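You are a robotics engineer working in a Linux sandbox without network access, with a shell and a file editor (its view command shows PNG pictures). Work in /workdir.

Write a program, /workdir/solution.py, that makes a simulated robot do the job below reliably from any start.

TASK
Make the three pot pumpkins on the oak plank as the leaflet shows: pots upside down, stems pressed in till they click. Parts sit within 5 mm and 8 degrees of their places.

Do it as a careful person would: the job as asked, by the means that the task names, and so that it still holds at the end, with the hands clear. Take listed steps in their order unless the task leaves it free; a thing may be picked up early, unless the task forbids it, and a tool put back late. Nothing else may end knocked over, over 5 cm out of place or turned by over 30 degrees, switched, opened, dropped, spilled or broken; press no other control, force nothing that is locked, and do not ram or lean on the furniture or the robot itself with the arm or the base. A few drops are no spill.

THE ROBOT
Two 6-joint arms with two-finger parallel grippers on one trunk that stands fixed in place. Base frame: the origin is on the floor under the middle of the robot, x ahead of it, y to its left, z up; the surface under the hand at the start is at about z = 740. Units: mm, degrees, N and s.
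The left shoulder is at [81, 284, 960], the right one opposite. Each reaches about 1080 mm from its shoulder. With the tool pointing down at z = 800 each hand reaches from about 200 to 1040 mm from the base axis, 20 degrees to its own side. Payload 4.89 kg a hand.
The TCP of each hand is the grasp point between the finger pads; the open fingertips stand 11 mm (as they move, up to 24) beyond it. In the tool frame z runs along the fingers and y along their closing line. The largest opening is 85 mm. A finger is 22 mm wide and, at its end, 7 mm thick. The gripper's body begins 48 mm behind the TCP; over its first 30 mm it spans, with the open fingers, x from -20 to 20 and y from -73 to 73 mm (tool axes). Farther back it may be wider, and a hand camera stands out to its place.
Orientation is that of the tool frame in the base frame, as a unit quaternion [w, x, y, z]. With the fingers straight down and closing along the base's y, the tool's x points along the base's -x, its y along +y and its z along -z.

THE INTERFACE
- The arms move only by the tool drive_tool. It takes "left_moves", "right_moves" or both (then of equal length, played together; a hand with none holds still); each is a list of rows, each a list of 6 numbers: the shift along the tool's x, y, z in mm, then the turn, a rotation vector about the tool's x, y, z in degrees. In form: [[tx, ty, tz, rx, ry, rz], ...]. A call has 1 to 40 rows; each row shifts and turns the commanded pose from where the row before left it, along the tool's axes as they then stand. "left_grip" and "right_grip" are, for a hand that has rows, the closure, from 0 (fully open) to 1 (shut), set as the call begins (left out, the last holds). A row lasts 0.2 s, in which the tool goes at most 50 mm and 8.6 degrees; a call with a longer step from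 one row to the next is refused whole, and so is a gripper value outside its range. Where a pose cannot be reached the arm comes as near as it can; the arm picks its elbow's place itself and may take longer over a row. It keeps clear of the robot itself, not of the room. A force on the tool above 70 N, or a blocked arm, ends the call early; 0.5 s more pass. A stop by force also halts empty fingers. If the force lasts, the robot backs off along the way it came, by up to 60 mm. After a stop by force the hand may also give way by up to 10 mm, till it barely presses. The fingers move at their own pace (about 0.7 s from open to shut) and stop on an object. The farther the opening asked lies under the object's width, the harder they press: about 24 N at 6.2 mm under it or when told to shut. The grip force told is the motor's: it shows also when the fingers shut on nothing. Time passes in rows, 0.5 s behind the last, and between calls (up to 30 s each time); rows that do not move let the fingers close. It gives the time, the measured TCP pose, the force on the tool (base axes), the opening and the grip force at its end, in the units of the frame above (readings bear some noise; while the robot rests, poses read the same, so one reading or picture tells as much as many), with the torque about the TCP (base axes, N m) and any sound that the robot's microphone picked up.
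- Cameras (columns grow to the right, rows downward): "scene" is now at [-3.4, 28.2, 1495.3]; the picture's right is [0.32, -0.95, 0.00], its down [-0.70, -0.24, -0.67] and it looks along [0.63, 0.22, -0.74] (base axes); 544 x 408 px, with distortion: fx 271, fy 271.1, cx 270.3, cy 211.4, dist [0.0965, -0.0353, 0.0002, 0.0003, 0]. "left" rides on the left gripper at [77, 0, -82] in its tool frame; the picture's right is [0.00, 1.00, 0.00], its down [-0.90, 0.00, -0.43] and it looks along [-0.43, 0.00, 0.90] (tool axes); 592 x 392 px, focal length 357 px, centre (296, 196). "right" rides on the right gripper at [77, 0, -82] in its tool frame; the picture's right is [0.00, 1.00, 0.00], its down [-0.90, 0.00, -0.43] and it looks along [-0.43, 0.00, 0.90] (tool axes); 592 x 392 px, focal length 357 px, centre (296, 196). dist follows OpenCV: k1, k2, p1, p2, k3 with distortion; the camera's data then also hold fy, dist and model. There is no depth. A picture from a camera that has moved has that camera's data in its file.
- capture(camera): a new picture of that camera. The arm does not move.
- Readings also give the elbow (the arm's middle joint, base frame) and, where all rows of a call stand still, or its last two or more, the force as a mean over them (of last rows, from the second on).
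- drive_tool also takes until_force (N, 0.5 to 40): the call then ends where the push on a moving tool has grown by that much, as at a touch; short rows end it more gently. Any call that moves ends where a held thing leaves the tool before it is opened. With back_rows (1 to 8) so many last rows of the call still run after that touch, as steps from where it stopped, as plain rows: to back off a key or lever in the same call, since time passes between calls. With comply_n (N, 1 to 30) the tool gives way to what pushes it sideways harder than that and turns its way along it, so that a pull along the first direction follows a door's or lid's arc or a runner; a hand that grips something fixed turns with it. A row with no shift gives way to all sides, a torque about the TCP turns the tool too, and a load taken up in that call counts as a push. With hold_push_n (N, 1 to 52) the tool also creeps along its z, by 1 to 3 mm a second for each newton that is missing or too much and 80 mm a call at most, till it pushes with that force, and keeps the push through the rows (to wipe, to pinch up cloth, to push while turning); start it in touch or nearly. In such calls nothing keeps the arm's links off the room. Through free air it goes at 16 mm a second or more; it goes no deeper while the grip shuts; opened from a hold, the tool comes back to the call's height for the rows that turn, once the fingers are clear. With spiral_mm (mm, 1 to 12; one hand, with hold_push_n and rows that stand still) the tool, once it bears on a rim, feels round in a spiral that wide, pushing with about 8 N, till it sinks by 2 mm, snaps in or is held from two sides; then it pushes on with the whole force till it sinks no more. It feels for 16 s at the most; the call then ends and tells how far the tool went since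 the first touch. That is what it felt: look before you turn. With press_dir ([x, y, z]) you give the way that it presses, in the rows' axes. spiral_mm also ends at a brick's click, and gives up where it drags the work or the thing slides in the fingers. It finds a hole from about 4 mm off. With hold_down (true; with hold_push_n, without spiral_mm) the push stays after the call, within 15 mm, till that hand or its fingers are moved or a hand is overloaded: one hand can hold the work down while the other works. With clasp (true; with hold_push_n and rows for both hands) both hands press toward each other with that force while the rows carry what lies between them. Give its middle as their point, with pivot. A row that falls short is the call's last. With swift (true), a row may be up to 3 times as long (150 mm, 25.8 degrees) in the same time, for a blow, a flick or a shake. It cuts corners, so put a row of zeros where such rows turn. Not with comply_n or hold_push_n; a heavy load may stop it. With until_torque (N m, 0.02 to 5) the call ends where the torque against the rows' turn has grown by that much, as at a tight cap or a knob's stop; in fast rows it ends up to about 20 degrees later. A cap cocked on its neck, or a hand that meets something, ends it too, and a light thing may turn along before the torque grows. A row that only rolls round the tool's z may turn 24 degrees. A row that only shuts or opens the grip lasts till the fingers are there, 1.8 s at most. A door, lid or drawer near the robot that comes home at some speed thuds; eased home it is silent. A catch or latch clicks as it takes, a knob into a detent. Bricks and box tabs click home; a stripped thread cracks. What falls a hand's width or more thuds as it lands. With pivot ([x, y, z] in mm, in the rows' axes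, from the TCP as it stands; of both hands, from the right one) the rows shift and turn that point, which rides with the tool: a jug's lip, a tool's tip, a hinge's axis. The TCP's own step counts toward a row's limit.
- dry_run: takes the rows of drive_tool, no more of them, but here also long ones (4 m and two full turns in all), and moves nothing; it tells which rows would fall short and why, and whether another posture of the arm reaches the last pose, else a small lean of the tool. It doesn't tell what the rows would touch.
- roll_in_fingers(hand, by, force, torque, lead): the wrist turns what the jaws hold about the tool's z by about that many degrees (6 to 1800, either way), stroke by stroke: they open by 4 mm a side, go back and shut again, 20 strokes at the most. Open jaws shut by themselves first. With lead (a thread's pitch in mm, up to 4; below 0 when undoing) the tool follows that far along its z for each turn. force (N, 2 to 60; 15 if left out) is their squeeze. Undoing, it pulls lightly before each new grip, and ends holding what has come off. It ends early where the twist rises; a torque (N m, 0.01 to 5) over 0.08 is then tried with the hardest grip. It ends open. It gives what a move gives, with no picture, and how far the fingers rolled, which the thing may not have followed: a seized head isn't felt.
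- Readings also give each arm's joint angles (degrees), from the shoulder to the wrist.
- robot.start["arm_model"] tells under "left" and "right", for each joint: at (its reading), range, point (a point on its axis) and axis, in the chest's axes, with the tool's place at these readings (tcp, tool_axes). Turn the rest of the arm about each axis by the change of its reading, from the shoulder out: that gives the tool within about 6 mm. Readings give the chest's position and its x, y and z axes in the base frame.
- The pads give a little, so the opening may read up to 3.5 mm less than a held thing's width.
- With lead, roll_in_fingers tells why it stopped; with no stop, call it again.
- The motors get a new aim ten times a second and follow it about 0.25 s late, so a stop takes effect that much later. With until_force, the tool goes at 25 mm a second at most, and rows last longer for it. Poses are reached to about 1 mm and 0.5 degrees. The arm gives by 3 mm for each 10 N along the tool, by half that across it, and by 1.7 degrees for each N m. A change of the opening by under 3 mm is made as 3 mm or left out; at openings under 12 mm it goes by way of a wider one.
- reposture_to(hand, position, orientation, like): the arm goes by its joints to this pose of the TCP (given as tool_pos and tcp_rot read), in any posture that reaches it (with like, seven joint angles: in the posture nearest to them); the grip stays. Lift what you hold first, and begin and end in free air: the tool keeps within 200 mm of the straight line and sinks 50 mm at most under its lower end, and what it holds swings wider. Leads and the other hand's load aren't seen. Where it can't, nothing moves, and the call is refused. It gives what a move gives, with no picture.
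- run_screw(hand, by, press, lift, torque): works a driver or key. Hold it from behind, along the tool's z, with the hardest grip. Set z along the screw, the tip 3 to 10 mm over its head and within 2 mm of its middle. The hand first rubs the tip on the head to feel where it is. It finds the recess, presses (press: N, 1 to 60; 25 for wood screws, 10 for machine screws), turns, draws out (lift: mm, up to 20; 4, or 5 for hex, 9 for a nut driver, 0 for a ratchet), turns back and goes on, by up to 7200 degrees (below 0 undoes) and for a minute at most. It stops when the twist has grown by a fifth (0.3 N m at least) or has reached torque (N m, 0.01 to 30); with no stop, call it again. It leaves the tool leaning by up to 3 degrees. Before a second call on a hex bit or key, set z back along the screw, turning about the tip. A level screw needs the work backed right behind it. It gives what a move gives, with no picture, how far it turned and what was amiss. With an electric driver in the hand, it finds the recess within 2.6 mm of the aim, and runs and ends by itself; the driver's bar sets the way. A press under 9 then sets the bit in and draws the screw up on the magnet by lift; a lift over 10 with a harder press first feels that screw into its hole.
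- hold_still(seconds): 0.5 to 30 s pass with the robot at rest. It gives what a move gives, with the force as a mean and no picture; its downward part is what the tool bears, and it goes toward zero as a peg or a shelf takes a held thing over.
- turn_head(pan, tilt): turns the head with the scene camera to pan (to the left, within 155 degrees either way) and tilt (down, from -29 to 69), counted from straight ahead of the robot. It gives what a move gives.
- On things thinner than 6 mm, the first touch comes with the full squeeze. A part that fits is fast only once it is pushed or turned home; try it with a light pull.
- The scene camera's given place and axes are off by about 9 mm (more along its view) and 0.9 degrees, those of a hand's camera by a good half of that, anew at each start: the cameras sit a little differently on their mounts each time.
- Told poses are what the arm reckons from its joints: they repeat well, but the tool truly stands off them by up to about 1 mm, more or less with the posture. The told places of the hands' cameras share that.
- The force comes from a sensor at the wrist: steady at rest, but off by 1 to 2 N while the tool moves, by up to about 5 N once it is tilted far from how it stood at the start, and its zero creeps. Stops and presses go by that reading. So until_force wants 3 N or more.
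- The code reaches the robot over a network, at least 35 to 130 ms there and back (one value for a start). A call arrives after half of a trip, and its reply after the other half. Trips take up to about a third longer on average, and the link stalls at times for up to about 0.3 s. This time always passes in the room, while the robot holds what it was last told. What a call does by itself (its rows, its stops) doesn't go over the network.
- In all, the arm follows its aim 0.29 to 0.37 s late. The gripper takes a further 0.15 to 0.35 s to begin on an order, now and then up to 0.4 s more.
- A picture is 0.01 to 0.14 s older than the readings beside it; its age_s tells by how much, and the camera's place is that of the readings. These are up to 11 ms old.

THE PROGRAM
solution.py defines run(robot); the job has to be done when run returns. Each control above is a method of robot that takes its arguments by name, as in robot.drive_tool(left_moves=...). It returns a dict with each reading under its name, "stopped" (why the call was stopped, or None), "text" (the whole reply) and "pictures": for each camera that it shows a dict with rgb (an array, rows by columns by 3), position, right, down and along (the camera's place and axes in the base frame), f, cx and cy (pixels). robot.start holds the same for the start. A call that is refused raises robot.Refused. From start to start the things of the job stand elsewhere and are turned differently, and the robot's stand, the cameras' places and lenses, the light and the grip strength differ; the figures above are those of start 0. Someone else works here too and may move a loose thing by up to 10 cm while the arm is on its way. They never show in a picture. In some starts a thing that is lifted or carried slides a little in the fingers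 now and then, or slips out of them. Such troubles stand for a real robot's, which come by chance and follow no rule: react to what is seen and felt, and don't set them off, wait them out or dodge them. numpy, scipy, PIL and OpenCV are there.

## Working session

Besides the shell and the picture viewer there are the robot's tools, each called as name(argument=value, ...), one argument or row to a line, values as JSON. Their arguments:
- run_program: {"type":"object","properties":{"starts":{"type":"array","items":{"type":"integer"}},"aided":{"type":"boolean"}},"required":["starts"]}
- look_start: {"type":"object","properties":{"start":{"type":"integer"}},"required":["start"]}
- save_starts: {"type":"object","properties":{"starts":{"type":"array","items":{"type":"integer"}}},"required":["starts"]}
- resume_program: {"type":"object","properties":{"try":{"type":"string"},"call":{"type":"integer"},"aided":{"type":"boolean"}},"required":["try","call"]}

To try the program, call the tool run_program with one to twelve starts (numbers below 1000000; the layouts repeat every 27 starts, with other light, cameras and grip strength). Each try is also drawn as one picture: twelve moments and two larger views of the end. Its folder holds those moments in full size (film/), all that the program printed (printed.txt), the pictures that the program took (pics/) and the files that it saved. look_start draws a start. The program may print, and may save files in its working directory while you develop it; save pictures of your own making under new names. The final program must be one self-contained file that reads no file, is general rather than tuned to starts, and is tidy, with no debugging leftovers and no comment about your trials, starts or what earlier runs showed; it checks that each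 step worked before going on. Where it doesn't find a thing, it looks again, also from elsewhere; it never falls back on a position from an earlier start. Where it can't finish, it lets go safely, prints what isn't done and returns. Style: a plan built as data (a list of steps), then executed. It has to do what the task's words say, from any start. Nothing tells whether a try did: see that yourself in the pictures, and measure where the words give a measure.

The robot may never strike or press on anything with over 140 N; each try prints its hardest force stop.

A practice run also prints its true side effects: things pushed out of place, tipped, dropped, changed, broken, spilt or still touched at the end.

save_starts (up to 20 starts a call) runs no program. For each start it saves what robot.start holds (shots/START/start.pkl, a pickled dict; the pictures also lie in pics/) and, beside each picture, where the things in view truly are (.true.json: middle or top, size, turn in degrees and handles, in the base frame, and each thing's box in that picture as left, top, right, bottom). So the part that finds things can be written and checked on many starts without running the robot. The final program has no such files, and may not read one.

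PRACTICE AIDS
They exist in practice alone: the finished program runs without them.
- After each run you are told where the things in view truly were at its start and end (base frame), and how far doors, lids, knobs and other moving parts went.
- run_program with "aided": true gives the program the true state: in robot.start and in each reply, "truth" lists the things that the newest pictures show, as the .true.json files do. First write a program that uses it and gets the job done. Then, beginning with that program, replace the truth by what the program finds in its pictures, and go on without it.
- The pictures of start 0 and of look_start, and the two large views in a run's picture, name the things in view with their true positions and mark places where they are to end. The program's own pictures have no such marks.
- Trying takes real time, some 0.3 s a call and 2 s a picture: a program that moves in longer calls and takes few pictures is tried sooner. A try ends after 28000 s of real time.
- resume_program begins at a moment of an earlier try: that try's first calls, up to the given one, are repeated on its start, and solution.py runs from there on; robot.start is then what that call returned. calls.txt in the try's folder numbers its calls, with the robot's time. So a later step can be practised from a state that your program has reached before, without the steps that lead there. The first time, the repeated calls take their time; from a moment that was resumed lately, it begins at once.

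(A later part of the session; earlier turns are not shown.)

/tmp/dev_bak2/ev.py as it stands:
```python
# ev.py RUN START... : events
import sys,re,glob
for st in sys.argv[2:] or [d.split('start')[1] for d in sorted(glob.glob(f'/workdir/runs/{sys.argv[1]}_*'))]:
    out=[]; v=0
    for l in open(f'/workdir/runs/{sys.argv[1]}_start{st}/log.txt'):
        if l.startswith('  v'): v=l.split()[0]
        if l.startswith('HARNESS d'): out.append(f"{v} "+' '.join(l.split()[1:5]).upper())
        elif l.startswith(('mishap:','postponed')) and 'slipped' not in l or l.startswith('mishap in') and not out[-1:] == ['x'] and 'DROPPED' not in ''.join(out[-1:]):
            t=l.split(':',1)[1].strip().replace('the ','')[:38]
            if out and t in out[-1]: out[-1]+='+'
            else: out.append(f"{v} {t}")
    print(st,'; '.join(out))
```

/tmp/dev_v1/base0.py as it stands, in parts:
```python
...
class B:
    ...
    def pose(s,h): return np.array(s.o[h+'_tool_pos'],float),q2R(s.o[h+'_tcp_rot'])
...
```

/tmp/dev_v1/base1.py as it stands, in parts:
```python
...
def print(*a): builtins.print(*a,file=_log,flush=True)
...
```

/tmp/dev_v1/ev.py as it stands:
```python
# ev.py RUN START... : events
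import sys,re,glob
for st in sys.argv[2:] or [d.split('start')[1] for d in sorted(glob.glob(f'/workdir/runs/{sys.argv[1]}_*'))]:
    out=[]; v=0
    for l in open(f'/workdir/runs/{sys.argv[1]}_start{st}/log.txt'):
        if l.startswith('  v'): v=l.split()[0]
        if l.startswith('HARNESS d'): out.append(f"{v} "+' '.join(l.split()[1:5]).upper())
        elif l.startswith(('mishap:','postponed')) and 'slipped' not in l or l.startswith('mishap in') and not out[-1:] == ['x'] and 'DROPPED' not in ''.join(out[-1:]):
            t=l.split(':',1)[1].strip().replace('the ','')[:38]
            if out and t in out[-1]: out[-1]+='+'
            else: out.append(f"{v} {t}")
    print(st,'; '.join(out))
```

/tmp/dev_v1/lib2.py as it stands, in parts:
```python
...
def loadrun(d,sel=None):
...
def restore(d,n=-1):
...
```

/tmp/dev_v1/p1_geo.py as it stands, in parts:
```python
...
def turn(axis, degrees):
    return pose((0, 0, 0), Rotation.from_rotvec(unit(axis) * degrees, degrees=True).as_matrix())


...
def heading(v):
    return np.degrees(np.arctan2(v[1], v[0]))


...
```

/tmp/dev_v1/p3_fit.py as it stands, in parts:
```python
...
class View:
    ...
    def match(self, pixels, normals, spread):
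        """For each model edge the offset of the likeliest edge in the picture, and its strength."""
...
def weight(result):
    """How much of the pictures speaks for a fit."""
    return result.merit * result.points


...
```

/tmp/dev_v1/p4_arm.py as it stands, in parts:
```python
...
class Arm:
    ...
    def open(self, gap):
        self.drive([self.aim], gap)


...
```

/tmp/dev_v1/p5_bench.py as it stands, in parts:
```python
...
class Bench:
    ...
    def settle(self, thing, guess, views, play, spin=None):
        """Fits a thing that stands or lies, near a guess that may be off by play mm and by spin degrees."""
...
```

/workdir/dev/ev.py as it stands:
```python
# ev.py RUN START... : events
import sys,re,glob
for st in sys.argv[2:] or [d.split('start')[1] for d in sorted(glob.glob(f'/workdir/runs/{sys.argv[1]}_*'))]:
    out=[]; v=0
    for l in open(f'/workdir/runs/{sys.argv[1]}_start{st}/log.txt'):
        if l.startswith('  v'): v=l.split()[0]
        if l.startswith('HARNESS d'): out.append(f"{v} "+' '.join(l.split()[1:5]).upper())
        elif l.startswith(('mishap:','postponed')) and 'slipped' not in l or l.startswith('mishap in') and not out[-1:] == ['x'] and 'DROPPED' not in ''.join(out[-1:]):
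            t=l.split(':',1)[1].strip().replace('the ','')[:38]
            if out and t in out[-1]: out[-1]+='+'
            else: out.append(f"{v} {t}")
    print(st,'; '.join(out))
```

run_program(
  starts=[111,112,113,114,115,116,119,122,123,124,134,136],
)

```text
start 111: the program ran to its end; ended at 1212 s after 471 calls; force stops 0; side effects: none; picture: runs/025_start111/film.png
truly, at the start (base frame, mm): oak display plank middle [794.0, 90.0, 752.0], turned -91.0 degrees; large pumpkin pot middle [625.0, 415.0, 790.0], turned -90.0 degrees; burlap collar middle [578.0, -5.0, 761.0], turned -90.0 degrees; green maple leaf middle [674.0, -5.0, 766.0], turned -90.0 degrees; middle pumpkin pot middle [625.0, 305.0, 784.0], turned -90.0 degrees; burlap collar middle [578.0, -95.0, 761.0], turned -90.0 degrees; yellow maple leaf middle [674.0, -95.0, 766.0], turned -90.0 degrees; little pumpkin pot middle [625.0, 208.0, 778.0], turned -90.0 degrees; burlap collar middle [578.0, -185.0, 761.0], turned -90.0 degrees; red maple leaf middle [674.0, -185.0, 766.0], turned -90.0 degrees; birch twig stem middle [759.0, -154.0, 750.0], turned -18.0 degrees; cork stem middle [585.0, -369.0, 751.0], turned -88.0 degrees; green knob stem middle [532.0, -349.0, 752.0], turned 14.0 degrees; pumpkin parts board middle [625.0, 80.0, 755.0], turned -90.0 degrees; burlap square middle [817.0, -202.0, 741.0], its own corners [[755.0, -152.0, 740.0], [770.0, -261.0, 740.0], [878.0, -250.0, 741.0], [864.0, -142.0, 741.0]], 100% lying open; cabinet handle middle [805.0, 375.0, 758.0], turned -78.0 degrees
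truly, at the end (base frame, mm): oak display plank middle [794.0, 90.0, 752.0], turned -91.0 degrees; large pumpkin pot middle [796.0, 186.0, 799.0], turned 115.0 degrees; burlap collar middle [796.0, 186.0, 844.0], turned 89.0 degrees; green maple leaf middle [783.0, 193.0, 851.0], turned 59.0 degrees; middle pumpkin pot middle [794.0, 78.0, 793.0], turned -137.0 degrees; burlap collar middle [794.0, 78.0, 832.0], turned -91.0 degrees; yellow maple leaf middle [780.0, 73.0, 839.0], turned 109.0 degrees; little pumpkin pot middle [793.0, -19.0, 787.0], turned -112.0 degrees; burlap collar middle [793.0, -18.0, 820.0], turned -92.0 degrees; red maple leaf middle [779.0, -15.0, 827.0], turned 74.0 degrees; birch twig stem middle [796.0, 184.0, 863.0], turned -92.0 degrees; cork stem middle [794.0, 78.0, 848.0], turned 61.0 degrees; green knob stem middle [793.0, -19.0, 834.0], turned 156.0 degrees
The three pumpkins are made.

start 112: the program ran to its end; ended at 1382 s after 550 calls; force stops 0; side effects: none; picture: runs/025_start112/film.png
truly, at the start (base frame, mm): oak display plank middle [848.0, 180.0, 752.0], turned -90.0 degrees; large pumpkin pot middle [677.0, 501.0, 790.0], turned -91.0 degrees; burlap collar middle [623.0, 82.0, 761.0], turned -91.0 degrees; green maple leaf middle [719.0, 81.0, 766.0], turned -91.0 degrees; middle pumpkin pot middle [675.0, 391.0, 784.0], turned -91.0 degrees; burlap collar middle [621.0, -8.0, 761.0], turned -91.0 degrees; yellow maple leaf middle [718.0, -9.0, 766.0], turned -91.0 degrees; little pumpkin pot middle [673.0, 295.0, 778.0], turned -91.0 degrees; burlap collar middle [620.0, -98.0, 761.0], turned -91.0 degrees; red maple leaf middle [716.0, -99.0, 766.0], turned -91.0 degrees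; birch twig stem middle [628.0, -247.0, 749.0], turned 92.0 degrees; cork stem middle [706.0, -152.0, 760.0], turned 80.0 degrees; green knob stem middle [817.0, -127.0, 752.0], turned -107.0 degrees; pumpkin parts board middle [671.0, 167.0, 755.0], turned -91.0 degrees; burlap square middle [868.0, -102.0, 741.0], its own corners [[805.0, -53.0, 740.0], [821.0, -162.0, 740.0], [929.0, -150.0, 741.0], [913.0, -42.0, 741.0]], 100% lying open; cabinet handle middle [855.0, 475.0, 758.0], turned -78.0 degrees
truly, at the end (base frame, mm): oak display plank middle [848.0, 180.0, 752.0], turned -90.0 degrees; large pumpkin pot middle [847.0, 278.0, 799.0], turned -5.0 degrees; burlap collar middle [846.0, 277.0, 844.0], turned -91.0 degrees; green maple leaf middle [834.0, 286.0, 851.0], turned 60.0 degrees; middle pumpkin pot middle [849.0, 168.0, 793.0], turned -110.0 degrees; burlap collar middle [849.0, 169.0, 832.0], turned 89.0 degrees; yellow maple leaf middle [835.0, 163.0, 839.0], turned 110.0 degrees; little pumpkin pot middle [848.0, 73.0, 787.0], turned -92.0 degrees; burlap collar middle [848.0, 73.0, 820.0], turned 89.0 degrees; red maple leaf middle [834.0, 77.0, 827.0], turned 75.0 degrees; birch twig stem middle [847.0, 276.0, 863.0], turned -91.0 degrees; cork stem middle [849.0, 168.0, 848.0], turned 148.0 degrees; green knob stem middle [848.0, 73.0, 834.0], turned -114.0 degrees
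truly, parts that move: glue gun switch slides from 0 (shut) to 12 (open) mm: 0 at the start, 0 to 0 on the way, 0 at the end; glue gun trigger turns from 0 (shut) to 18 (open) degrees: -0 at the start, -0 to -0 on the way, -0 at the end
The three pumpkins are made.

start 113: the program ran to its end; ended at 1445 s after 592 calls; force stops 0; side effects: none; picture: runs/025_start113/film.png
truly, at the start (base frame, mm): oak display plank middle [998.0, 80.0, 752.0], turned -90.0 degrees; large pumpkin pot middle [825.0, 415.0, 790.0], turned -90.0 degrees; burlap collar middle [778.0, -5.0, 761.0], turned -90.0 degrees; green maple leaf middle [874.0, -5.0, 766.0], turned -90.0 degrees; middle pumpkin pot middle [825.0, 305.0, 784.0], turned -90.0 degrees; burlap collar middle [778.0, -95.0, 761.0], turned -90.0 degrees; yellow maple leaf middle [874.0, -95.0, 766.0], turned -90.0 degrees; little pumpkin pot middle [825.0, 208.0, 778.0], turned -90.0 degrees; burlap collar middle [778.0, -185.0, 761.0], turned -90.0 degrees; red maple leaf middle [874.0, -185.0, 766.0], turned -90.0 degrees; birch twig stem middle [729.0, -338.0, 749.0], turned 71.0 degrees; cork stem middle [933.0, -165.0, 751.0], turned -17.0 degrees; green knob stem middle [697.0, -53.0, 752.0], turned 157.0 degrees; pumpkin parts board middle [825.0, 80.0, 755.0], turned -90.0 degrees; cabinet handle middle [1005.0, 375.0, 758.0], turned -78.0 degrees
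truly, at the end (base frame, mm): oak display plank middle [998.0, 80.0, 752.0], turned -90.0 degrees; large pumpkin pot middle [997.0, 176.0, 799.0], turned -141.0 degrees; burlap collar middle [997.0, 176.0, 844.0], turned -120.0 degrees; green maple leaf middle [985.0, 183.0, 851.0], turned 60.0 degrees; middle pumpkin pot middle [999.0, 69.0, 793.0], turned -21.0 degrees; burlap collar middle [1000.0, 69.0, 832.0], turned -90.0 degrees; yellow maple leaf middle [985.0, 64.0, 839.0], turned 110.0 degrees; little pumpkin pot middle [997.0, -28.0, 787.0], turned -21.0 degrees; burlap collar middle [997.0, -28.0, 820.0], turned -91.0 degrees; red maple leaf middle [983.0, -24.0, 827.0], turned 75.0 degrees; birch twig stem middle [997.0, 175.0, 863.0], turned -92.0 degrees; cork stem middle [999.0, 69.0, 848.0], turned 16.0 degrees; green knob stem middle [997.0, -28.0, 834.0], turned 159.0 degrees
truly, parts that move: glue gun trigger turns from 0 (shut) to 18 (open) degrees: -0 at the start, -0 to -0 on the way, -0 at the end
The three pumpkins are made.

start 114: the program ran to its end; ended at 1258 s after 500 calls; force stops 0; side effects: none; picture: runs/025_start114/film.png
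truly, at the start (base frame, mm): oak display plank middle [793.0, 82.0, 752.0], turned -91.0 degrees; large pumpkin pot middle [616.0, 396.0, 790.0], turned -89.0 degrees; burlap collar middle [575.0, -25.0, 761.0], turned -89.0 degrees; green maple leaf middle [671.0, -23.0, 766.0], turned -89.0 degrees; middle pumpkin pot middle [617.0, 286.0, 784.0], turned -89.0 degrees; burlap collar middle [576.0, -115.0, 761.0], turned -89.0 degrees; yellow maple leaf middle [673.0, -113.0, 766.0], turned -89.0 degrees; little pumpkin pot middle [619.0, 189.0, 778.0], turned -89.0 degrees; burlap collar middle [578.0, -205.0, 761.0], turned -89.0 degrees; red maple leaf middle [674.0, -203.0, 766.0], turned -89.0 degrees; birch twig stem middle [753.0, -182.0, 750.0], turned -56.0 degrees; cork stem middle [739.0, -239.0, 751.0], turned 169.0 degrees; green knob stem middle [677.0, -385.0, 752.0], turned -113.0 degrees; burlap square middle [817.0, -202.0, 741.0], its own corners [[755.0, -152.0, 740.0], [770.0, -261.0, 740.0], [878.0, -250.0, 741.0], [864.0, -142.0, 741.0]], 100% lying open; pumpkin parts board middle [621.0, 61.0, 755.0], turned -89.0 degrees; cabinet handle middle [805.0, 375.0, 758.0], turned -78.0 degrees
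truly, at the end (base frame, mm): oak display plank middle [793.0, 82.0, 752.0], turned -91.0 degrees; large pumpkin pot middle [793.0, 179.0, 799.0], turned -120.0 degrees; burlap collar middle [793.0, 179.0, 844.0], turned -90.0 degrees; green maple leaf middle [781.0, 187.0, 851.0], turned 59.0 degrees; middle pumpkin pot middle [792.0, 69.0, 793.0], turned 161.0 degrees; burlap collar middle [790.0, 69.0, 832.0], turned -91.0 degrees; yellow maple leaf middle [777.0, 65.0, 839.0], turned 108.0 degrees; little pumpkin pot middle [791.0, -26.0, 787.0], turned -55.0 degrees; burlap collar middle [790.0, -25.0, 820.0], turned -91.0 degrees; red maple leaf middle [776.0, -21.0, 827.0], turned 74.0 degrees; birch twig stem middle [793.0, 178.0, 863.0], turned -92.0 degrees; cork stem middle [792.0, 69.0, 848.0], turned 129.0 degrees; green knob stem middle [791.0, -26.0, 834.0], turned 177.0 degrees
truly, parts that move: glue gun trigger turns from 0 (shut) to 18 (open) degrees: -0 at the start, -0 to -0 on the way, -0 at the end
The three pumpkins are made.

start 115: the program ran to its end; ended at 1265 s after 534 calls; force stops 0; side effects: none; picture: runs/025_start115/film.png
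truly, at the start (base frame, mm): oak display plank middle [948.0, 230.0, 752.0], turned -90.0 degrees; large pumpkin pot middle [782.0, 573.0, 790.0], turned -92.0 degrees; burlap collar middle [721.0, 155.0, 761.0], turned -92.0 degrees; green maple leaf middle [817.0, 152.0, 766.0], turned -92.0 degrees; middle pumpkin pot middle [779.0, 463.0, 784.0], turned -92.0 degrees; burlap collar middle [717.0, 65.0, 761.0], turned -92.0 degrees; yellow maple leaf middle [814.0, 62.0, 766.0], turned -92.0 degrees; little pumpkin pot middle [775.0, 367.0, 778.0], turned -92.0 degrees; burlap collar middle [714.0, -25.0, 761.0], turned -92.0 degrees; red maple leaf middle [811.0, -28.0, 766.0], turned -92.0 degrees; birch twig stem middle [835.0, -176.0, 749.0], turned 87.0 degrees; cork stem middle [678.0, -154.0, 758.0], turned 12.0 degrees; green knob stem middle [894.0, -69.0, 752.0], turned -19.0 degrees; pumpkin parts board middle [771.0, 239.0, 755.0], turned -92.0 degrees
truly, at the end (base frame, mm): oak display plank middle [948.0, 230.0, 752.0], turned -90.0 degrees; large pumpkin pot middle [948.0, 327.0, 799.0], turned -104.0 degrees; burlap collar middle [948.0, 328.0, 844.0], turned 89.0 degrees; green maple leaf middle [937.0, 334.0, 851.0], turned 61.0 degrees; middle pumpkin pot middle [948.0, 218.0, 793.0], turned -9.0 degrees; burlap collar middle [947.0, 218.0, 832.0], turned 90.0 degrees; yellow maple leaf middle [935.0, 213.0, 839.0], turned 110.0 degrees; little pumpkin pot middle [948.0, 122.0, 787.0], turned -7.0 degrees; burlap collar middle [948.0, 121.0, 820.0], turned -90.0 degrees; red maple leaf middle [933.0, 125.0, 827.0], turned 75.0 degrees; birch twig stem middle [948.0, 326.0, 863.0], turned -90.0 degrees; cork stem middle [948.0,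 218.0, 848.0], turned 133.0 degrees; green knob stem middle [948.0, 122.0, 834.0], turned 146.0 degrees
truly, parts that move: glue gun trigger turns from 0 (shut) to 18 (open) degrees: -0 at the start, -0 to -0 on the way, -0 at the end
The three pumpkins are made.

start 116: the program ran to its end; ended at 1295 s after 526 calls; force stops 0; side effects: none; picture: runs/025_start116/film.png
truly, at the start (base frame, mm): oak display plank middle [948.0, 280.0, 752.0], turned -90.0 degrees; large pumpkin pot middle [753.0, 649.0, 790.0], turned -90.0 degrees; burlap collar middle [705.0, 230.0, 761.0], turned -90.0 degrees; green maple leaf middle [801.0, 229.0, 766.0], turned -90.0 degrees; middle pumpkin pot middle [752.0, 539.0, 784.0], turned -90.0 degrees; burlap collar middle [704.0, 140.0, 761.0], turned -90.0 degrees; yellow maple leaf middle [801.0, 139.0, 766.0], turned -90.0 degrees; little pumpkin pot middle [752.0, 442.0, 778.0], turned -90.0 degrees; burlap collar middle [704.0, 50.0, 761.0], turned -90.0 degrees; red maple leaf middle [801.0, 49.0, 766.0], turned -90.0 degrees; birch twig stem middle [666.0, -100.0, 749.0], turned 22.0 degrees; cork stem middle [837.0, -156.0, 751.0], turned 154.0 degrees; green knob stem middle [868.0, 2.0, 752.0], turned 101.0 degrees; pumpkin parts board middle [752.0, 314.0, 755.0], turned -90.0 degrees
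truly, at the end (base frame, mm): oak display plank middle [948.0, 280.0, 752.0], turned -90.0 degrees; large pumpkin pot middle [949.0, 377.0, 799.0], turned 28.0 degrees; burlap collar middle [950.0, 376.0, 844.0], turned 89.0 degrees; green maple leaf middle [937.0, 384.0, 851.0], turned 60.0 degrees; middle pumpkin pot middle [950.0, 268.0, 793.0], turned -41.0 degrees; burlap collar middle [949.0, 268.0, 832.0], turned -90.0 degrees; yellow maple leaf middle [937.0, 263.0, 839.0], turned 111.0 degrees; little pumpkin pot middle [948.0, 172.0, 787.0], turned -56.0 degrees; burlap collar middle [948.0, 172.0, 820.0], turned -90.0 degrees; red maple leaf middle [933.0, 176.0, 827.0], turned 75.0 degrees; birch twig stem middle [949.0, 376.0, 863.0], turned -91.0 degrees; cork stem middle [950.0, 268.0, 848.0], turned -14.0 degrees; green knob stem middle [948.0, 172.0, 834.0], turned 139.0 degrees
truly, parts that move: glue gun trigger turns from 0 (shut) to 18 (open) degrees: -0 at the start, -0 to -0 on the way, -0 at the end
The three pumpkins are made.

start 119: the program ran to its end; ended at 1176 s after 474 calls; force stops 0; side effects: none; picture: runs/025_start119/film.png
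truly, at the start (base frame, mm): oak display plank middle [898.0, 130.0, 752.0], turned -90.0 degrees; large pumpkin pot middle [725.0, 465.0, 790.0], turned -90.0 degrees; burlap collar middle [678.0, 45.0, 761.0], turned -90.0 degrees; green maple leaf middle [774.0, 45.0, 766.0], turned -90.0 degrees; middle pumpkin pot middle [725.0, 355.0, 784.0], turned -90.0 degrees; burlap collar middle [678.0, -45.0, 761.0], turned -90.0 degrees; yellow maple leaf middle [774.0, -45.0, 766.0], turned -90.0 degrees; little pumpkin pot middle [725.0, 258.0, 778.0], turned -90.0 degrees; burlap collar middle [678.0, -135.0, 761.0], turned -90.0 degrees; red maple leaf middle [774.0, -135.0, 766.0], turned -90.0 degrees; birch twig stem middle [589.0, -38.0, 749.0], turned -108.0 degrees; cork stem middle [609.0, -191.0, 751.0], turned -155.0 degrees; green knob stem middle [873.0, -92.0, 752.0], turned 17.0 degrees; pumpkin parts board middle [725.0, 130.0, 755.0], turned -90.0 degrees
truly, at the end (base frame, mm): oak display plank middle [898.0, 130.0, 752.0], turned -90.0 degrees; large pumpkin pot middle [898.0, 229.0, 799.0], turned 172.0 degrees; burlap collar middle [898.0, 229.0, 844.0], turned 88.0 degrees; green maple leaf middle [885.0, 237.0, 851.0], turned 60.0 degrees; middle pumpkin pot middle [898.0, 119.0, 793.0], turned -49.0 degrees; burlap collar middle [898.0, 119.0, 832.0], turned 87.0 degrees; yellow maple leaf middle [884.0, 114.0, 839.0], turned 110.0 degrees; little pumpkin pot middle [898.0, 22.0, 787.0], turned -94.0 degrees; burlap collar middle [898.0, 23.0, 820.0], turned -90.0 degrees; red maple leaf middle [886.0, 26.0, 827.0], turned 75.0 degrees; birch twig stem middle [898.0, 228.0, 863.0], turned -90.0 degrees; cork stem middle [898.0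, 119.0, 848.0], turned 47.0 degrees; green knob stem middle [898.0, 22.0, 834.0], turned -167.0 degrees
truly, parts that move: glue gun trigger turns from 0 (shut) to 18 (open) degrees: -0 at the start, -0 to -0 on the way, -0 at the end
The three pumpkins are made.

start 122: the program ran to its end; ended at 1733 s after 637 calls; force stops 0; side effects: none; picture: runs/025_start122/film.png
truly, at the start (base frame, mm): oak display plank middle [948.0, 130.0, 752.0], turned -90.0 degrees; large pumpkin pot middle [763.0, 500.0, 790.0], turned -88.0 degrees; burlap collar middle [729.0, 78.0, 761.0], turned -88.0 degrees; green maple leaf middle [825.0, 81.0, 766.0], turned -88.0 degrees; middle pumpkin pot middle [766.0, 390.0, 784.0], turned -88.0 degrees; burlap collar middle [731.0, -12.0, 761.0], turned -88.0 degrees; yellow maple leaf middle [828.0, -9.0, 766.0], turned -88.0 degrees; little pumpkin pot middle [769.0, 293.0, 778.0], turned -88.0 degrees; burlap collar middle [734.0, -102.0, 761.0], turned -88.0 degrees; red maple leaf middle [830.0, -99.0, 766.0], turned -88.0 degrees; birch twig stem middle [876.0, -292.0, 749.0], turned -120.0 degrees; cork stem middle [889.0, -151.0, 751.0], turned 11.0 degrees; green knob stem middle [645.0, -218.0, 752.0], turned -176.0 degrees; pumpkin parts board middle [773.0, 165.0, 755.0], turned -88.0 degrees; burlap square middle [967.0, -152.0, 741.0], its own corners [[905.0, -102.0, 740.0], [920.0, -211.0, 740.0], [1028.0, -200.0, 741.0], [1014.0, -92.0, 741.0]], 100% lying open
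truly, at the end (base frame, mm): oak display plank middle [948.0, 130.0, 752.0], turned -90.0 degrees; large pumpkin pot middle [948.0, 228.0, 799.0], turned -175.0 degrees; burlap collar middle [949.0, 227.0, 844.0], turned 29.0 degrees; green maple leaf middle [935.0, 236.0, 851.0], turned 60.0 degrees; middle pumpkin pot middle [949.0, 118.0, 793.0], turned -89.0 degrees; burlap collar middle [949.0, 118.0, 832.0], turned -91.0 degrees; yellow maple leaf middle [935.0, 113.0, 839.0], turned 110.0 degrees; little pumpkin pot middle [950.0, 21.0, 787.0], turned -96.0 degrees; burlap collar middle [950.0, 21.0, 820.0], turned -94.0 degrees; red maple leaf middle [935.0, 25.0, 827.0], turned 75.0 degrees; birch twig stem middle [948.0, 227.0, 863.0], turned -91.0 degrees; cork stem middle [949.0, 118.0, 848.0], turned 99.0 degrees; green knob stem middle [950.0, 21.0, 834.0], turned 79.0 degrees
truly, parts that move: glue gun trigger turns from 0 (shut) to 18 (open) degrees: -0 at the start, -0 to -0 on the way, -0 at the end; glue gun switch slides from 0 (shut) to 12 (open) mm: 0 at the start, 0 to 0 on the way, 0 at the end
The three pumpkins are made.

start 123: the program ran to its end; ended at 1288 s after 532 calls; force stops 0; side effects: none; picture: runs/025_start123/film.png
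truly, at the start (base frame, mm): oak display plank middle [998.0, 130.0, 752.0], turned -90.0 degrees; large pumpkin pot middle [827.0, 484.0, 790.0], turned -90.0 degrees; burlap collar middle [780.0, 64.0, 761.0], turned -90.0 degrees; green maple leaf middle [877.0, 64.0, 766.0], turned -90.0 degrees; middle pumpkin pot middle [827.0, 374.0, 784.0], turned -90.0 degrees; burlap collar middle [780.0, -26.0, 761.0], turned -90.0 degrees; yellow maple leaf middle [877.0, -26.0, 766.0], turned -90.0 degrees; little pumpkin pot middle [827.0, 277.0, 778.0], turned -90.0 degrees; burlap collar middle [781.0, -116.0, 761.0], turned -90.0 degrees; red maple leaf middle [877.0, -116.0, 766.0], turned -90.0 degrees; birch twig stem middle [878.0, -298.0, 749.0], turned 17.0 degrees; cork stem middle [700.0, -70.0, 751.0], turned 146.0 degrees; green knob stem middle [743.0, -291.0, 752.0], turned 4.0 degrees; pumpkin parts board middle [827.0, 149.0, 755.0], turned -90.0 degrees
truly, at the end (base frame, mm): oak display plank middle [998.0, 130.0, 752.0], turned -90.0 degrees; large pumpkin pot middle [998.0, 226.0, 799.0], turned 130.0 degrees; burlap collar middle [999.0, 226.0, 844.0], turned -94.0 degrees; green maple leaf middle [986.0, 233.0, 851.0], turned 60.0 degrees; middle pumpkin pot middle [998.0, 118.0, 793.0], turned -115.0 degrees; burlap collar middle [998.0, 119.0, 832.0], turned -90.0 degrees; yellow maple leaf middle [985.0, 114.0, 839.0], turned 110.0 degrees; little pumpkin pot middle [998.0, 23.0, 787.0], turned -31.0 degrees; burlap collar middle [998.0, 24.0, 820.0], turned -90.0 degrees; red maple leaf middle [984.0, 29.0, 827.0], turned 74.0 degrees; birch twig stem middle [998.0, 225.0, 863.0], turned -88.0 degrees; cork stem middle [998.0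, 118.0, 848.0], turned 107.0 degrees; green knob stem middle [998.0, 23.0, 834.0], turned -147.0 degrees
truly, parts that move: glue gun trigger turns from 0 (shut) to 18 (open) degrees: -0 at the start, -0 to -0 on the way, -0 at the end
The three pumpkins are made.

start 124: the program ran to its end; ended at 1336 s after 511 calls; force stops 0; side effects: none; picture: runs/025_start124/film.png
truly, at the start (base frame, mm): oak display plank middle [798.0, 80.0, 752.0], turned -90.0 degrees; large pumpkin pot middle [627.0, 434.0, 790.0], turned -92.0 degrees; burlap collar middle [568.0, 16.0, 761.0], turned -92.0 degrees; green maple leaf middle [664.0, 13.0, 766.0], turned -92.0 degrees; middle pumpkin pot middle [623.0, 325.0, 784.0], turned -92.0 degrees; burlap collar middle [565.0, -74.0, 761.0], turned -92.0 degrees; yellow maple leaf middle [662.0, -77.0, 766.0], turned -92.0 degrees; little pumpkin pot middle [621.0, 228.0, 778.0], turned -92.0 degrees; burlap collar middle [563.0, -164.0, 761.0], turned -92.0 degrees; red maple leaf middle [659.0, -167.0, 766.0], turned -92.0 degrees; birch twig stem middle [680.0, -315.0, 749.0], turned 104.0 degrees; cork stem middle [612.0, -358.0, 751.0], turned -132.0 degrees; green knob stem middle [630.0, -282.0, 761.0], turned 22.0 degrees; pumpkin parts board middle [617.0, 100.0, 755.0], turned -92.0 degrees; cabinet handle middle [805.0, 375.0, 758.0], turned -78.0 degrees; burlap square middle [817.0, -202.0, 741.0], its own corners [[755.0, -152.0, 740.0], [770.0, -261.0, 740.0], [878.0, -250.0, 741.0], [864.0, -142.0, 741.0]], 100% lying open
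truly, at the end (base frame, mm): oak display plank middle [798.0, 80.0, 752.0], turned -90.0 degrees; large pumpkin pot middle [797.0, 178.0, 799.0], turned -21.0 degrees; burlap collar middle [798.0, 178.0, 844.0], turned 87.0 degrees; green maple leaf middle [783.0, 186.0, 851.0], turned 61.0 degrees; middle pumpkin pot middle [798.0, 68.0, 793.0], turned -124.0 degrees; burlap collar middle [798.0, 68.0, 832.0], turned 89.0 degrees; yellow maple leaf middle [785.0, 62.0, 839.0], turned 110.0 degrees; little pumpkin pot middle [800.0, -29.0, 787.0], turned -126.0 degrees; burlap collar middle [802.0, -29.0, 820.0], turned 89.0 degrees; red maple leaf middle [788.0, -26.0, 827.0], turned 75.0 degrees; birch twig stem middle [797.0, 176.0, 863.0], turned -91.0 degrees; cork stem middle [798.0, 68.0, 848.0], turned 103.0 degrees; green knob stem middle [800.0, -29.0, 834.0], turned -162.0 degrees
truly, parts that move: glue gun switch slides from 0 (shut) to 12 (open) mm: 0 at the start, 0 to 0 on the way, 0 at the end; glue gun trigger turns from 0 (shut) to 18 (open) degrees: -0 at the start, -0 to -0 on the way, -0 at the end
The three pumpkins are made.

start 134: the program ran to its end; ended at 1491 s after 599 calls; force stops 0; side effects: none; picture: runs/025_start134/film.png
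truly, at the start (base frame, mm): oak display plank middle [998.0, 180.0, 752.0], turned -90.0 degrees; large pumpkin pot middle [831.0, 522.0, 790.0], turned -90.0 degrees; burlap collar middle [783.0, 103.0, 761.0], turned -90.0 degrees; green maple leaf middle [880.0, 102.0, 766.0], turned -90.0 degrees; middle pumpkin pot middle [831.0, 412.0, 784.0], turned -90.0 degrees; burlap collar middle [783.0, 13.0, 761.0], turned -90.0 degrees; yellow maple leaf middle [880.0, 12.0, 766.0], turned -90.0 degrees; little pumpkin pot middle [831.0, 315.0, 778.0], turned -90.0 degrees; burlap collar middle [783.0, -77.0, 761.0], turned -90.0 degrees; red maple leaf middle [880.0, -78.0, 766.0], turned -90.0 degrees; birch twig stem middle [705.0, -101.0, 749.0], turned -119.0 degrees; cork stem middle [827.0, -252.0, 751.0], turned 88.0 degrees; green knob stem middle [907.0, -233.0, 752.0], turned -131.0 degrees; pumpkin parts board middle [831.0, 187.0, 755.0], turned -90.0 degrees
truly, at the end (base frame, mm): oak display plank middle [998.0, 180.0, 752.0], turned -90.0 degrees; large pumpkin pot middle [999.0, 278.0, 799.0], turned -105.0 degrees; burlap collar middle [1000.0, 279.0, 844.0], turned -95.0 degrees; green maple leaf middle [987.0, 284.0, 851.0], turned 60.0 degrees; middle pumpkin pot middle [999.0, 169.0, 793.0], turned -121.0 degrees; burlap collar middle [999.0, 169.0, 832.0], turned -90.0 degrees; yellow maple leaf middle [986.0, 163.0, 839.0], turned 110.0 degrees; little pumpkin pot middle [999.0, 73.0, 787.0], turned -31.0 degrees; burlap collar middle [999.0, 72.0, 820.0], turned -89.0 degrees; red maple leaf middle [986.0, 76.0, 827.0], turned 74.0 degrees; birch twig stem middle [999.0, 277.0, 863.0], turned -89.0 degrees; cork stem middle [999.0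, 169.0, 848.0], turned 129.0 degrees; green knob stem middle [999.0, 73.0, 834.0], turned -176.0 degrees
truly, parts that move: glue gun trigger turns from 0 (shut) to 18 (open) degrees: -0 at the start, -0 to -0 on the way, -0 at the end
The three pumpkins are made.

start 136: the program ran to its end; ended at 1409 s after 554 calls; force stops 0; side effects: none; picture: runs/025_start136/film.png
truly, at the start (base frame, mm): oak display plank middle [998.0, 230.0, 752.0], turned -90.0 degrees; large pumpkin pot middle [830.0, 572.0, 790.0], turned -90.0 degrees; burlap collar middle [779.0, 153.0, 761.0], turned -90.0 degrees; green maple leaf middle [876.0, 152.0, 766.0], turned -90.0 degrees; middle pumpkin pot middle [829.0, 462.0, 784.0], turned -90.0 degrees; burlap collar middle [778.0, 63.0, 761.0], turned -90.0 degrees; yellow maple leaf middle [875.0, 62.0, 766.0], turned -90.0 degrees; little pumpkin pot middle [828.0, 366.0, 778.0], turned -90.0 degrees; burlap collar middle [778.0, -27.0, 761.0], turned -90.0 degrees; red maple leaf middle [874.0, -28.0, 766.0], turned -90.0 degrees; birch twig stem middle [907.0, -89.0, 758.0], turned -153.0 degrees; cork stem middle [762.0, -224.0, 751.0], turned -112.0 degrees; green knob stem middle [843.0, -237.0, 752.0], turned -104.0 degrees; pumpkin parts board middle [827.0, 238.0, 755.0], turned -90.0 degrees
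truly, at the end (base frame, mm): oak display plank middle [998.0, 230.0, 752.0], turned -90.0 degrees; large pumpkin pot middle [998.0, 329.0, 799.0], turned -169.0 degrees; burlap collar middle [998.0, 330.0, 844.0], turned -94.0 degrees; green maple leaf middle [986.0, 337.0, 851.0], turned 60.0 degrees; middle pumpkin pot middle [999.0, 217.0, 793.0], turned -105.0 degrees; burlap collar middle [999.0, 216.0, 832.0], turned -94.0 degrees; yellow maple leaf middle [986.0, 212.0, 839.0], turned 110.0 degrees; little pumpkin pot middle [1000.0, 123.0, 787.0], turned -71.0 degrees; burlap collar middle [1000.0, 123.0, 820.0], turned -91.0 degrees; red maple leaf middle [986.0, 127.0, 827.0], turned 75.0 degrees; birch twig stem middle [998.0, 328.0, 863.0], turned -90.0 degrees; cork stem middle [999.0, 217.0, 848.0], turned 122.0 degrees; green knob stem middle [1000.0, 123.0, 834.0], turned -122.0 degrees
truly, parts that move: glue gun trigger turns from 0 (shut) to 18 (open) degrees: -0 at the start, -0 to -0 on the way, -0 at the end
The three pumpkins are made.
```

```bash
cd /workdir && python3 dev/ev.py 025 2>&1 | cut -c1-200 | head -90
```

```text
111 
112 v124 there is too little room round birch s; v130 there is too little room round cork st
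113 v161 there is too little room round cork st
114 v44 little pot is not where it was; v152 there is too little room round knob st
115 v20 large pot is not where it was
116 
119 
122 v97 first collar slipped out of fingers; v130 green leaf slipped out of fingers; v190 there is too little room round cork st
123 
124 v20 large pot is not where it was; v142 there is too little room round cork st; v148 there is too little room round knob st
134 v90 green leaf met something on its way do; v134 there is too little room round birch s
136 v130 there is too little room round birch s
```

```bash
cd /workdir && for s in 113 122; do echo == $s; grep -E "first collar|mishap|postponed" runs/025_start$s/log.txt | cut -c1-200 | head -40; done
```

```text
== 113
stock first collar m=0.53 e=0.54 n=928 at [777.6  -5.1 760.7] tilt 0 yaw -90
STEP Step(picture=3, action='set_down', part='first collar', boss=0, turn=0) call 168
plan first collar 264 2 [(0, 'L', 234, 0.6, 0.2, 6.2, 20), (16, 'L', 234, 0.6, 1.3, 2.8, 20)]
confirm first collar m=0.52 e=0.53 n=141 at [778.1  -5.1 760.9] tilt 0 yaw -89
hold first collar m=0.48 e=0.50 n=135 at [778.1  -4.8 791.7] tilt 3 yaw -89 change [-0.1 -0.7 -0.7 -3.  -0.1  0.5]
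plan first collar 265 2 [(0, 'L', 264, 0.6, 0.0, 4.0, 20), (16, 'L', 264, 0.6, 2.5, 0.8, 20)]
hold first collar m=0.52 e=0.53 n=135 at [996.2 175.4 879.4] tilt 1 yaw -90 change [ 0.1  0.3 -0.1 -0.4  0.3 -0.3]
lowered first collar -0.5 [0. 0. 0.]
measure first collar m=0.30 e=0.33 n=293 at [999.3 176.4 850.4] tilt 21 yaw -89
search near first collar m=0.55 e=0.56 n=276 at [996.3 175.8 844. ] tilt 0 yaw 119
measure first collar m=0.60 e=0.61 n=419 at [996.  175.8 844.3] tilt 0 yaw 120
sits? first collar [ 0.5 -0.6  1.2] 0.0 29.8
plan first collar 264 2 [(0, 'L', 234, 0.6, 19.6, -2.1, 20), (16, 'L', 234, 0.6, 1.8, 1.8, 20)]
plan first collar 396 2 [(0, 'L', 352, 7.0, 13.8, -1.2, 20), (16, 'L', 352, 7.0, 0.9, 3.8, 20)]
confirm first collar m=0.56 e=0.57 n=141 at [995.8 175.5 844.3] tilt 0 yaw 120
hold first collar m=0.50 e=0.51 n=137 at [995.9 175.9 875. ] tilt 1 yaw 120 change [-0.1  0.6 -0.5  0.5 -0.  -0.5]
plan first collar 265 2 [(0, 'L', 264, 7.0, 0.0, -1.5, 20), (16, 'L', 264, 7.0, 1.1, 3.2, 20)]
hold first collar m=0.53 e=0.54 n=137 at [996.6 176.1 879. ] tilt 0 yaw 90 change [ 0.3  0.  -0.3 -0.3  0.1  0.3]
lowered first collar -0.8 [0. 0. 0.]
measure first collar m=0.54 e=0.55 n=282 at [996.9 176.1 844.5] tilt 0 yaw 90
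sits? first collar [0.3 0.7 1.5] 0.0 0.4
measure first collar m=0.52 e=0.53 n=287 at [997.  175.3 843.6] tilt 0 yaw 91
sits? first collar [0.2 0.3 0.6] 0.0 0.5
postponed: there is too little room round the cork stem
== 122
stock first collar m=0.48 e=0.49 n=1092 at [727.8  78.5 761.2] tilt 0 yaw -87
STEP Step(picture=3, action='set_down', part='first collar', boss=0, turn=0) call 242
plan first collar 264 13 [(0, 'L', 18, 0.6, 0.0, 6.4, 10), (16, 'L', 18, 0.6, 0.8, 2.4, 10)]
confirm first collar m=0.57 e=0.58 n=139 at [727.6  78.5 761.1] tilt 0 yaw -87
hold first collar m=0.56 e=0.58 n=133 at [728.7  78.3 791. ] tilt 2 yaw -88 change [ 0.  -0.2  0.2 -1.4 -0.4  0.8]
plan first collar 265 2 [(0, 'L', 264, 0.6, 0.0, 5.5, 10), (16, 'L', 264, 0.6, 1.3, 1.6, 10)]
mishap in hand: the first collar slipped out of the fingers
mishap: the first collar slipped out of the fingers
search first collar m=0.56 e=0.56 n=319 at [789.4 177.9 752.7] tilt 0 yaw -114
measure first collar m=0.55 e=0.56 n=281 at [789.6 177.9 752.7] tilt 0 yaw -115
sits? first collar [  50.  -157.4  -90.1] 0.1 24.7
plan first collar 264 9 [(0, 'L', 238, 0.6, 18.2, -2.0, 10), (16, 'L', 238, 0.6, 0.8, 2.4, 10)]
plan first collar 396 8 [(0, 'L', 358, 6.0, 6.6, -0.2, 10), (16, 'L', 358, 6.0, 0.2, 3.8, 10)]
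confirm first collar m=0.52 e=0.52 n=142 at [789.8 177.9 752.9] tilt 0 yaw -114
hold first collar m=0.51 e=0.51 n=135 at [789.8 177.7 782.7] tilt 0 yaw -115 change [ 0.  -0.3 -0.5  0.1  0.   0.4]
plan first collar 265 2 [(0, 'L', 264, 6.0, 0.0, -0.6, 10), (16, 'L', 264, 6.0, 0.4, 3.3, 10)]
hold first collar m=0.53 e=0.54 n=135 at [946.5 228.6 879.2] tilt 3 yaw -90 change [ 1.6 -0.  -0.8  0.3 -3.3 -0.6]
lowered first collar 0.1 [0. 0. 0.]
measure first collar m=0.57 e=0.57 n=290 at [947.7 227.7 844.4] tilt 0 yaw -90
sits? first collar [0.5 0.6 1.8] 0.1 0.1
measure first collar m=0.58 e=0.59 n=288 at [947.9 227.7 844.2] tilt 0 yaw -90
sits? first collar [0.3 0.8 1.5] 0.0 0.1
mishap in hand: the green leaf slipped out of the fingers
mishap: the green leaf slipped out of the fingers
postponed: there is too little room round the cork stem
```

```bash
cd /workdir && cat > dev/t42.py <<'E'
exec(open('dev/lib2.py').read())
import sys
def note(*a): pass
for d in sys.argv[1:]:
    L=open(d+'/log.txt').read().split('\n'); vs=[]; seen=set()
    for l in L:
        m=re.match(r'  v(\d+) ',l)
        if m: vs.append(int(m[1]))
        m=re.match(r'measure (\w+ collar) m=\S+ e=(\S+) n=(\d+)',l)
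        if m and float(m[2])>0.45:
            k=3 if int(m[3])>380 else 2
            b,arm,v=restore(d,vs[-1]+1); V,_=loadrun(d,vs[-k:]); V=list(V.values()); t=b.things[m[1]]
            if t.pose is None or (m[1],round(t.pose[2,3]/20),round(heading(t.pose[:,0])/15)) in seen: continue
            seen.add((m[1],round(t.pose[2,3]/20),round(heading(t.pose[:,0])/15)))
            rs=[b.settle(t,t.pose@turn(Z,a),V,2) for a in range(0,180,30)]
            print(d[-3:],m[1],round(heading(t.pose[:,0])),[round(r.edges,2) for r in rs],int(np.argmax([weight(r) for r in rs])),flush=True)
E
export OMP_NUM_THREADS=1; python3 dev/t42.py runs/025_start113 runs/025_start122 runs/025_start111 runs/025_start112 runs/025_start114 runs/025_start115 runs/025_start116 runs/025_start119
```

```text
113 first collar 120 [0.61, 0.6, 0.6, 0.6, 0.59, 0.59] 0
113 first collar 90 [0.55, 0.56, 0.57, 0.56, 0.54, 0.55] 1
113 second collar -89 [0.56, 0.57, 0.56, 0.55, 0.57, 0.57] 5
113 third collar -90 [0.54, 0.54, 0.54, 0.54, 0.55, 0.53] 0
122 first collar -115 [0.56, 0.55, 0.55, 0.54, 0.55, 0.55] 1
122 first collar -90 [0.58, 0.57, 0.56, 0.57, 0.56, 0.57] 3
122 second collar -90 [0.58, 0.57, 0.57, 0.57, 0.57, 0.58] 0
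122 third collar -94 [0.57, 0.57, 0.57, 0.56, 0.56, 0.57] 5
111 first collar 91 [0.63, 0.61, 0.6, 0.61, 0.63, 0.63] 5
111 second collar -91 [0.62, 0.62, 0.61, 0.61, 0.62, 0.63] 0
111 third collar -90 [0.61, 0.6, 0.61, 0.61, 0.61, 0.62] 5
112 first collar -88 [0.58, 0.58, 0.56, 0.57, 0.58, 0.58] 0
112 second collar 90 [0.59, 0.59, 0.58, 0.57, 0.59, 0.59] 0
112 third collar 91 [0.58, 0.57, 0.56, 0.56, 0.57, 0.57] 0
114 first collar -87 [0.59, 0.58, 0.57, 0.58, 0.59, 0.59] 0
114 second collar -90 [0.59, 0.59, 0.58, 0.58, 0.58, 0.59] 5
114 third collar -89 [0.57, 0.56, 0.56, 0.56, 0.57, 0.58] 5
115 first collar 91 [0.61, 0.6, 0.6, 0.61, 0.61, 0.61] 3
115 second collar 91 [0.59, 0.58, 0.58, 0.58, 0.58, 0.59] 2
115 third collar -90 [0.59, 0.58, 0.58, 0.59, 0.58, 0.59] 3
116 first collar 90 [0.57, 0.57, 0.56, 0.56, 0.57, 0.58] 5
116 second collar -90 [0.57, 0.55, 0.55, 0.56, 0.56, 0.57] 0
116 third collar -90 [0.55, 0.54, 0.54, 0.56, 0.56, 0.56] 3
119 first collar 90 [0.62, 0.62, 0.62, 0.62, 0.62, 0.63] 5
119 second collar 89 [0.61, 0.62, 0.62, 0.61, 0.61, 0.61] 2
119 third collar -89 [0.59, 0.59, 0.59, 0.6, 0.59, 0.59] 3
```

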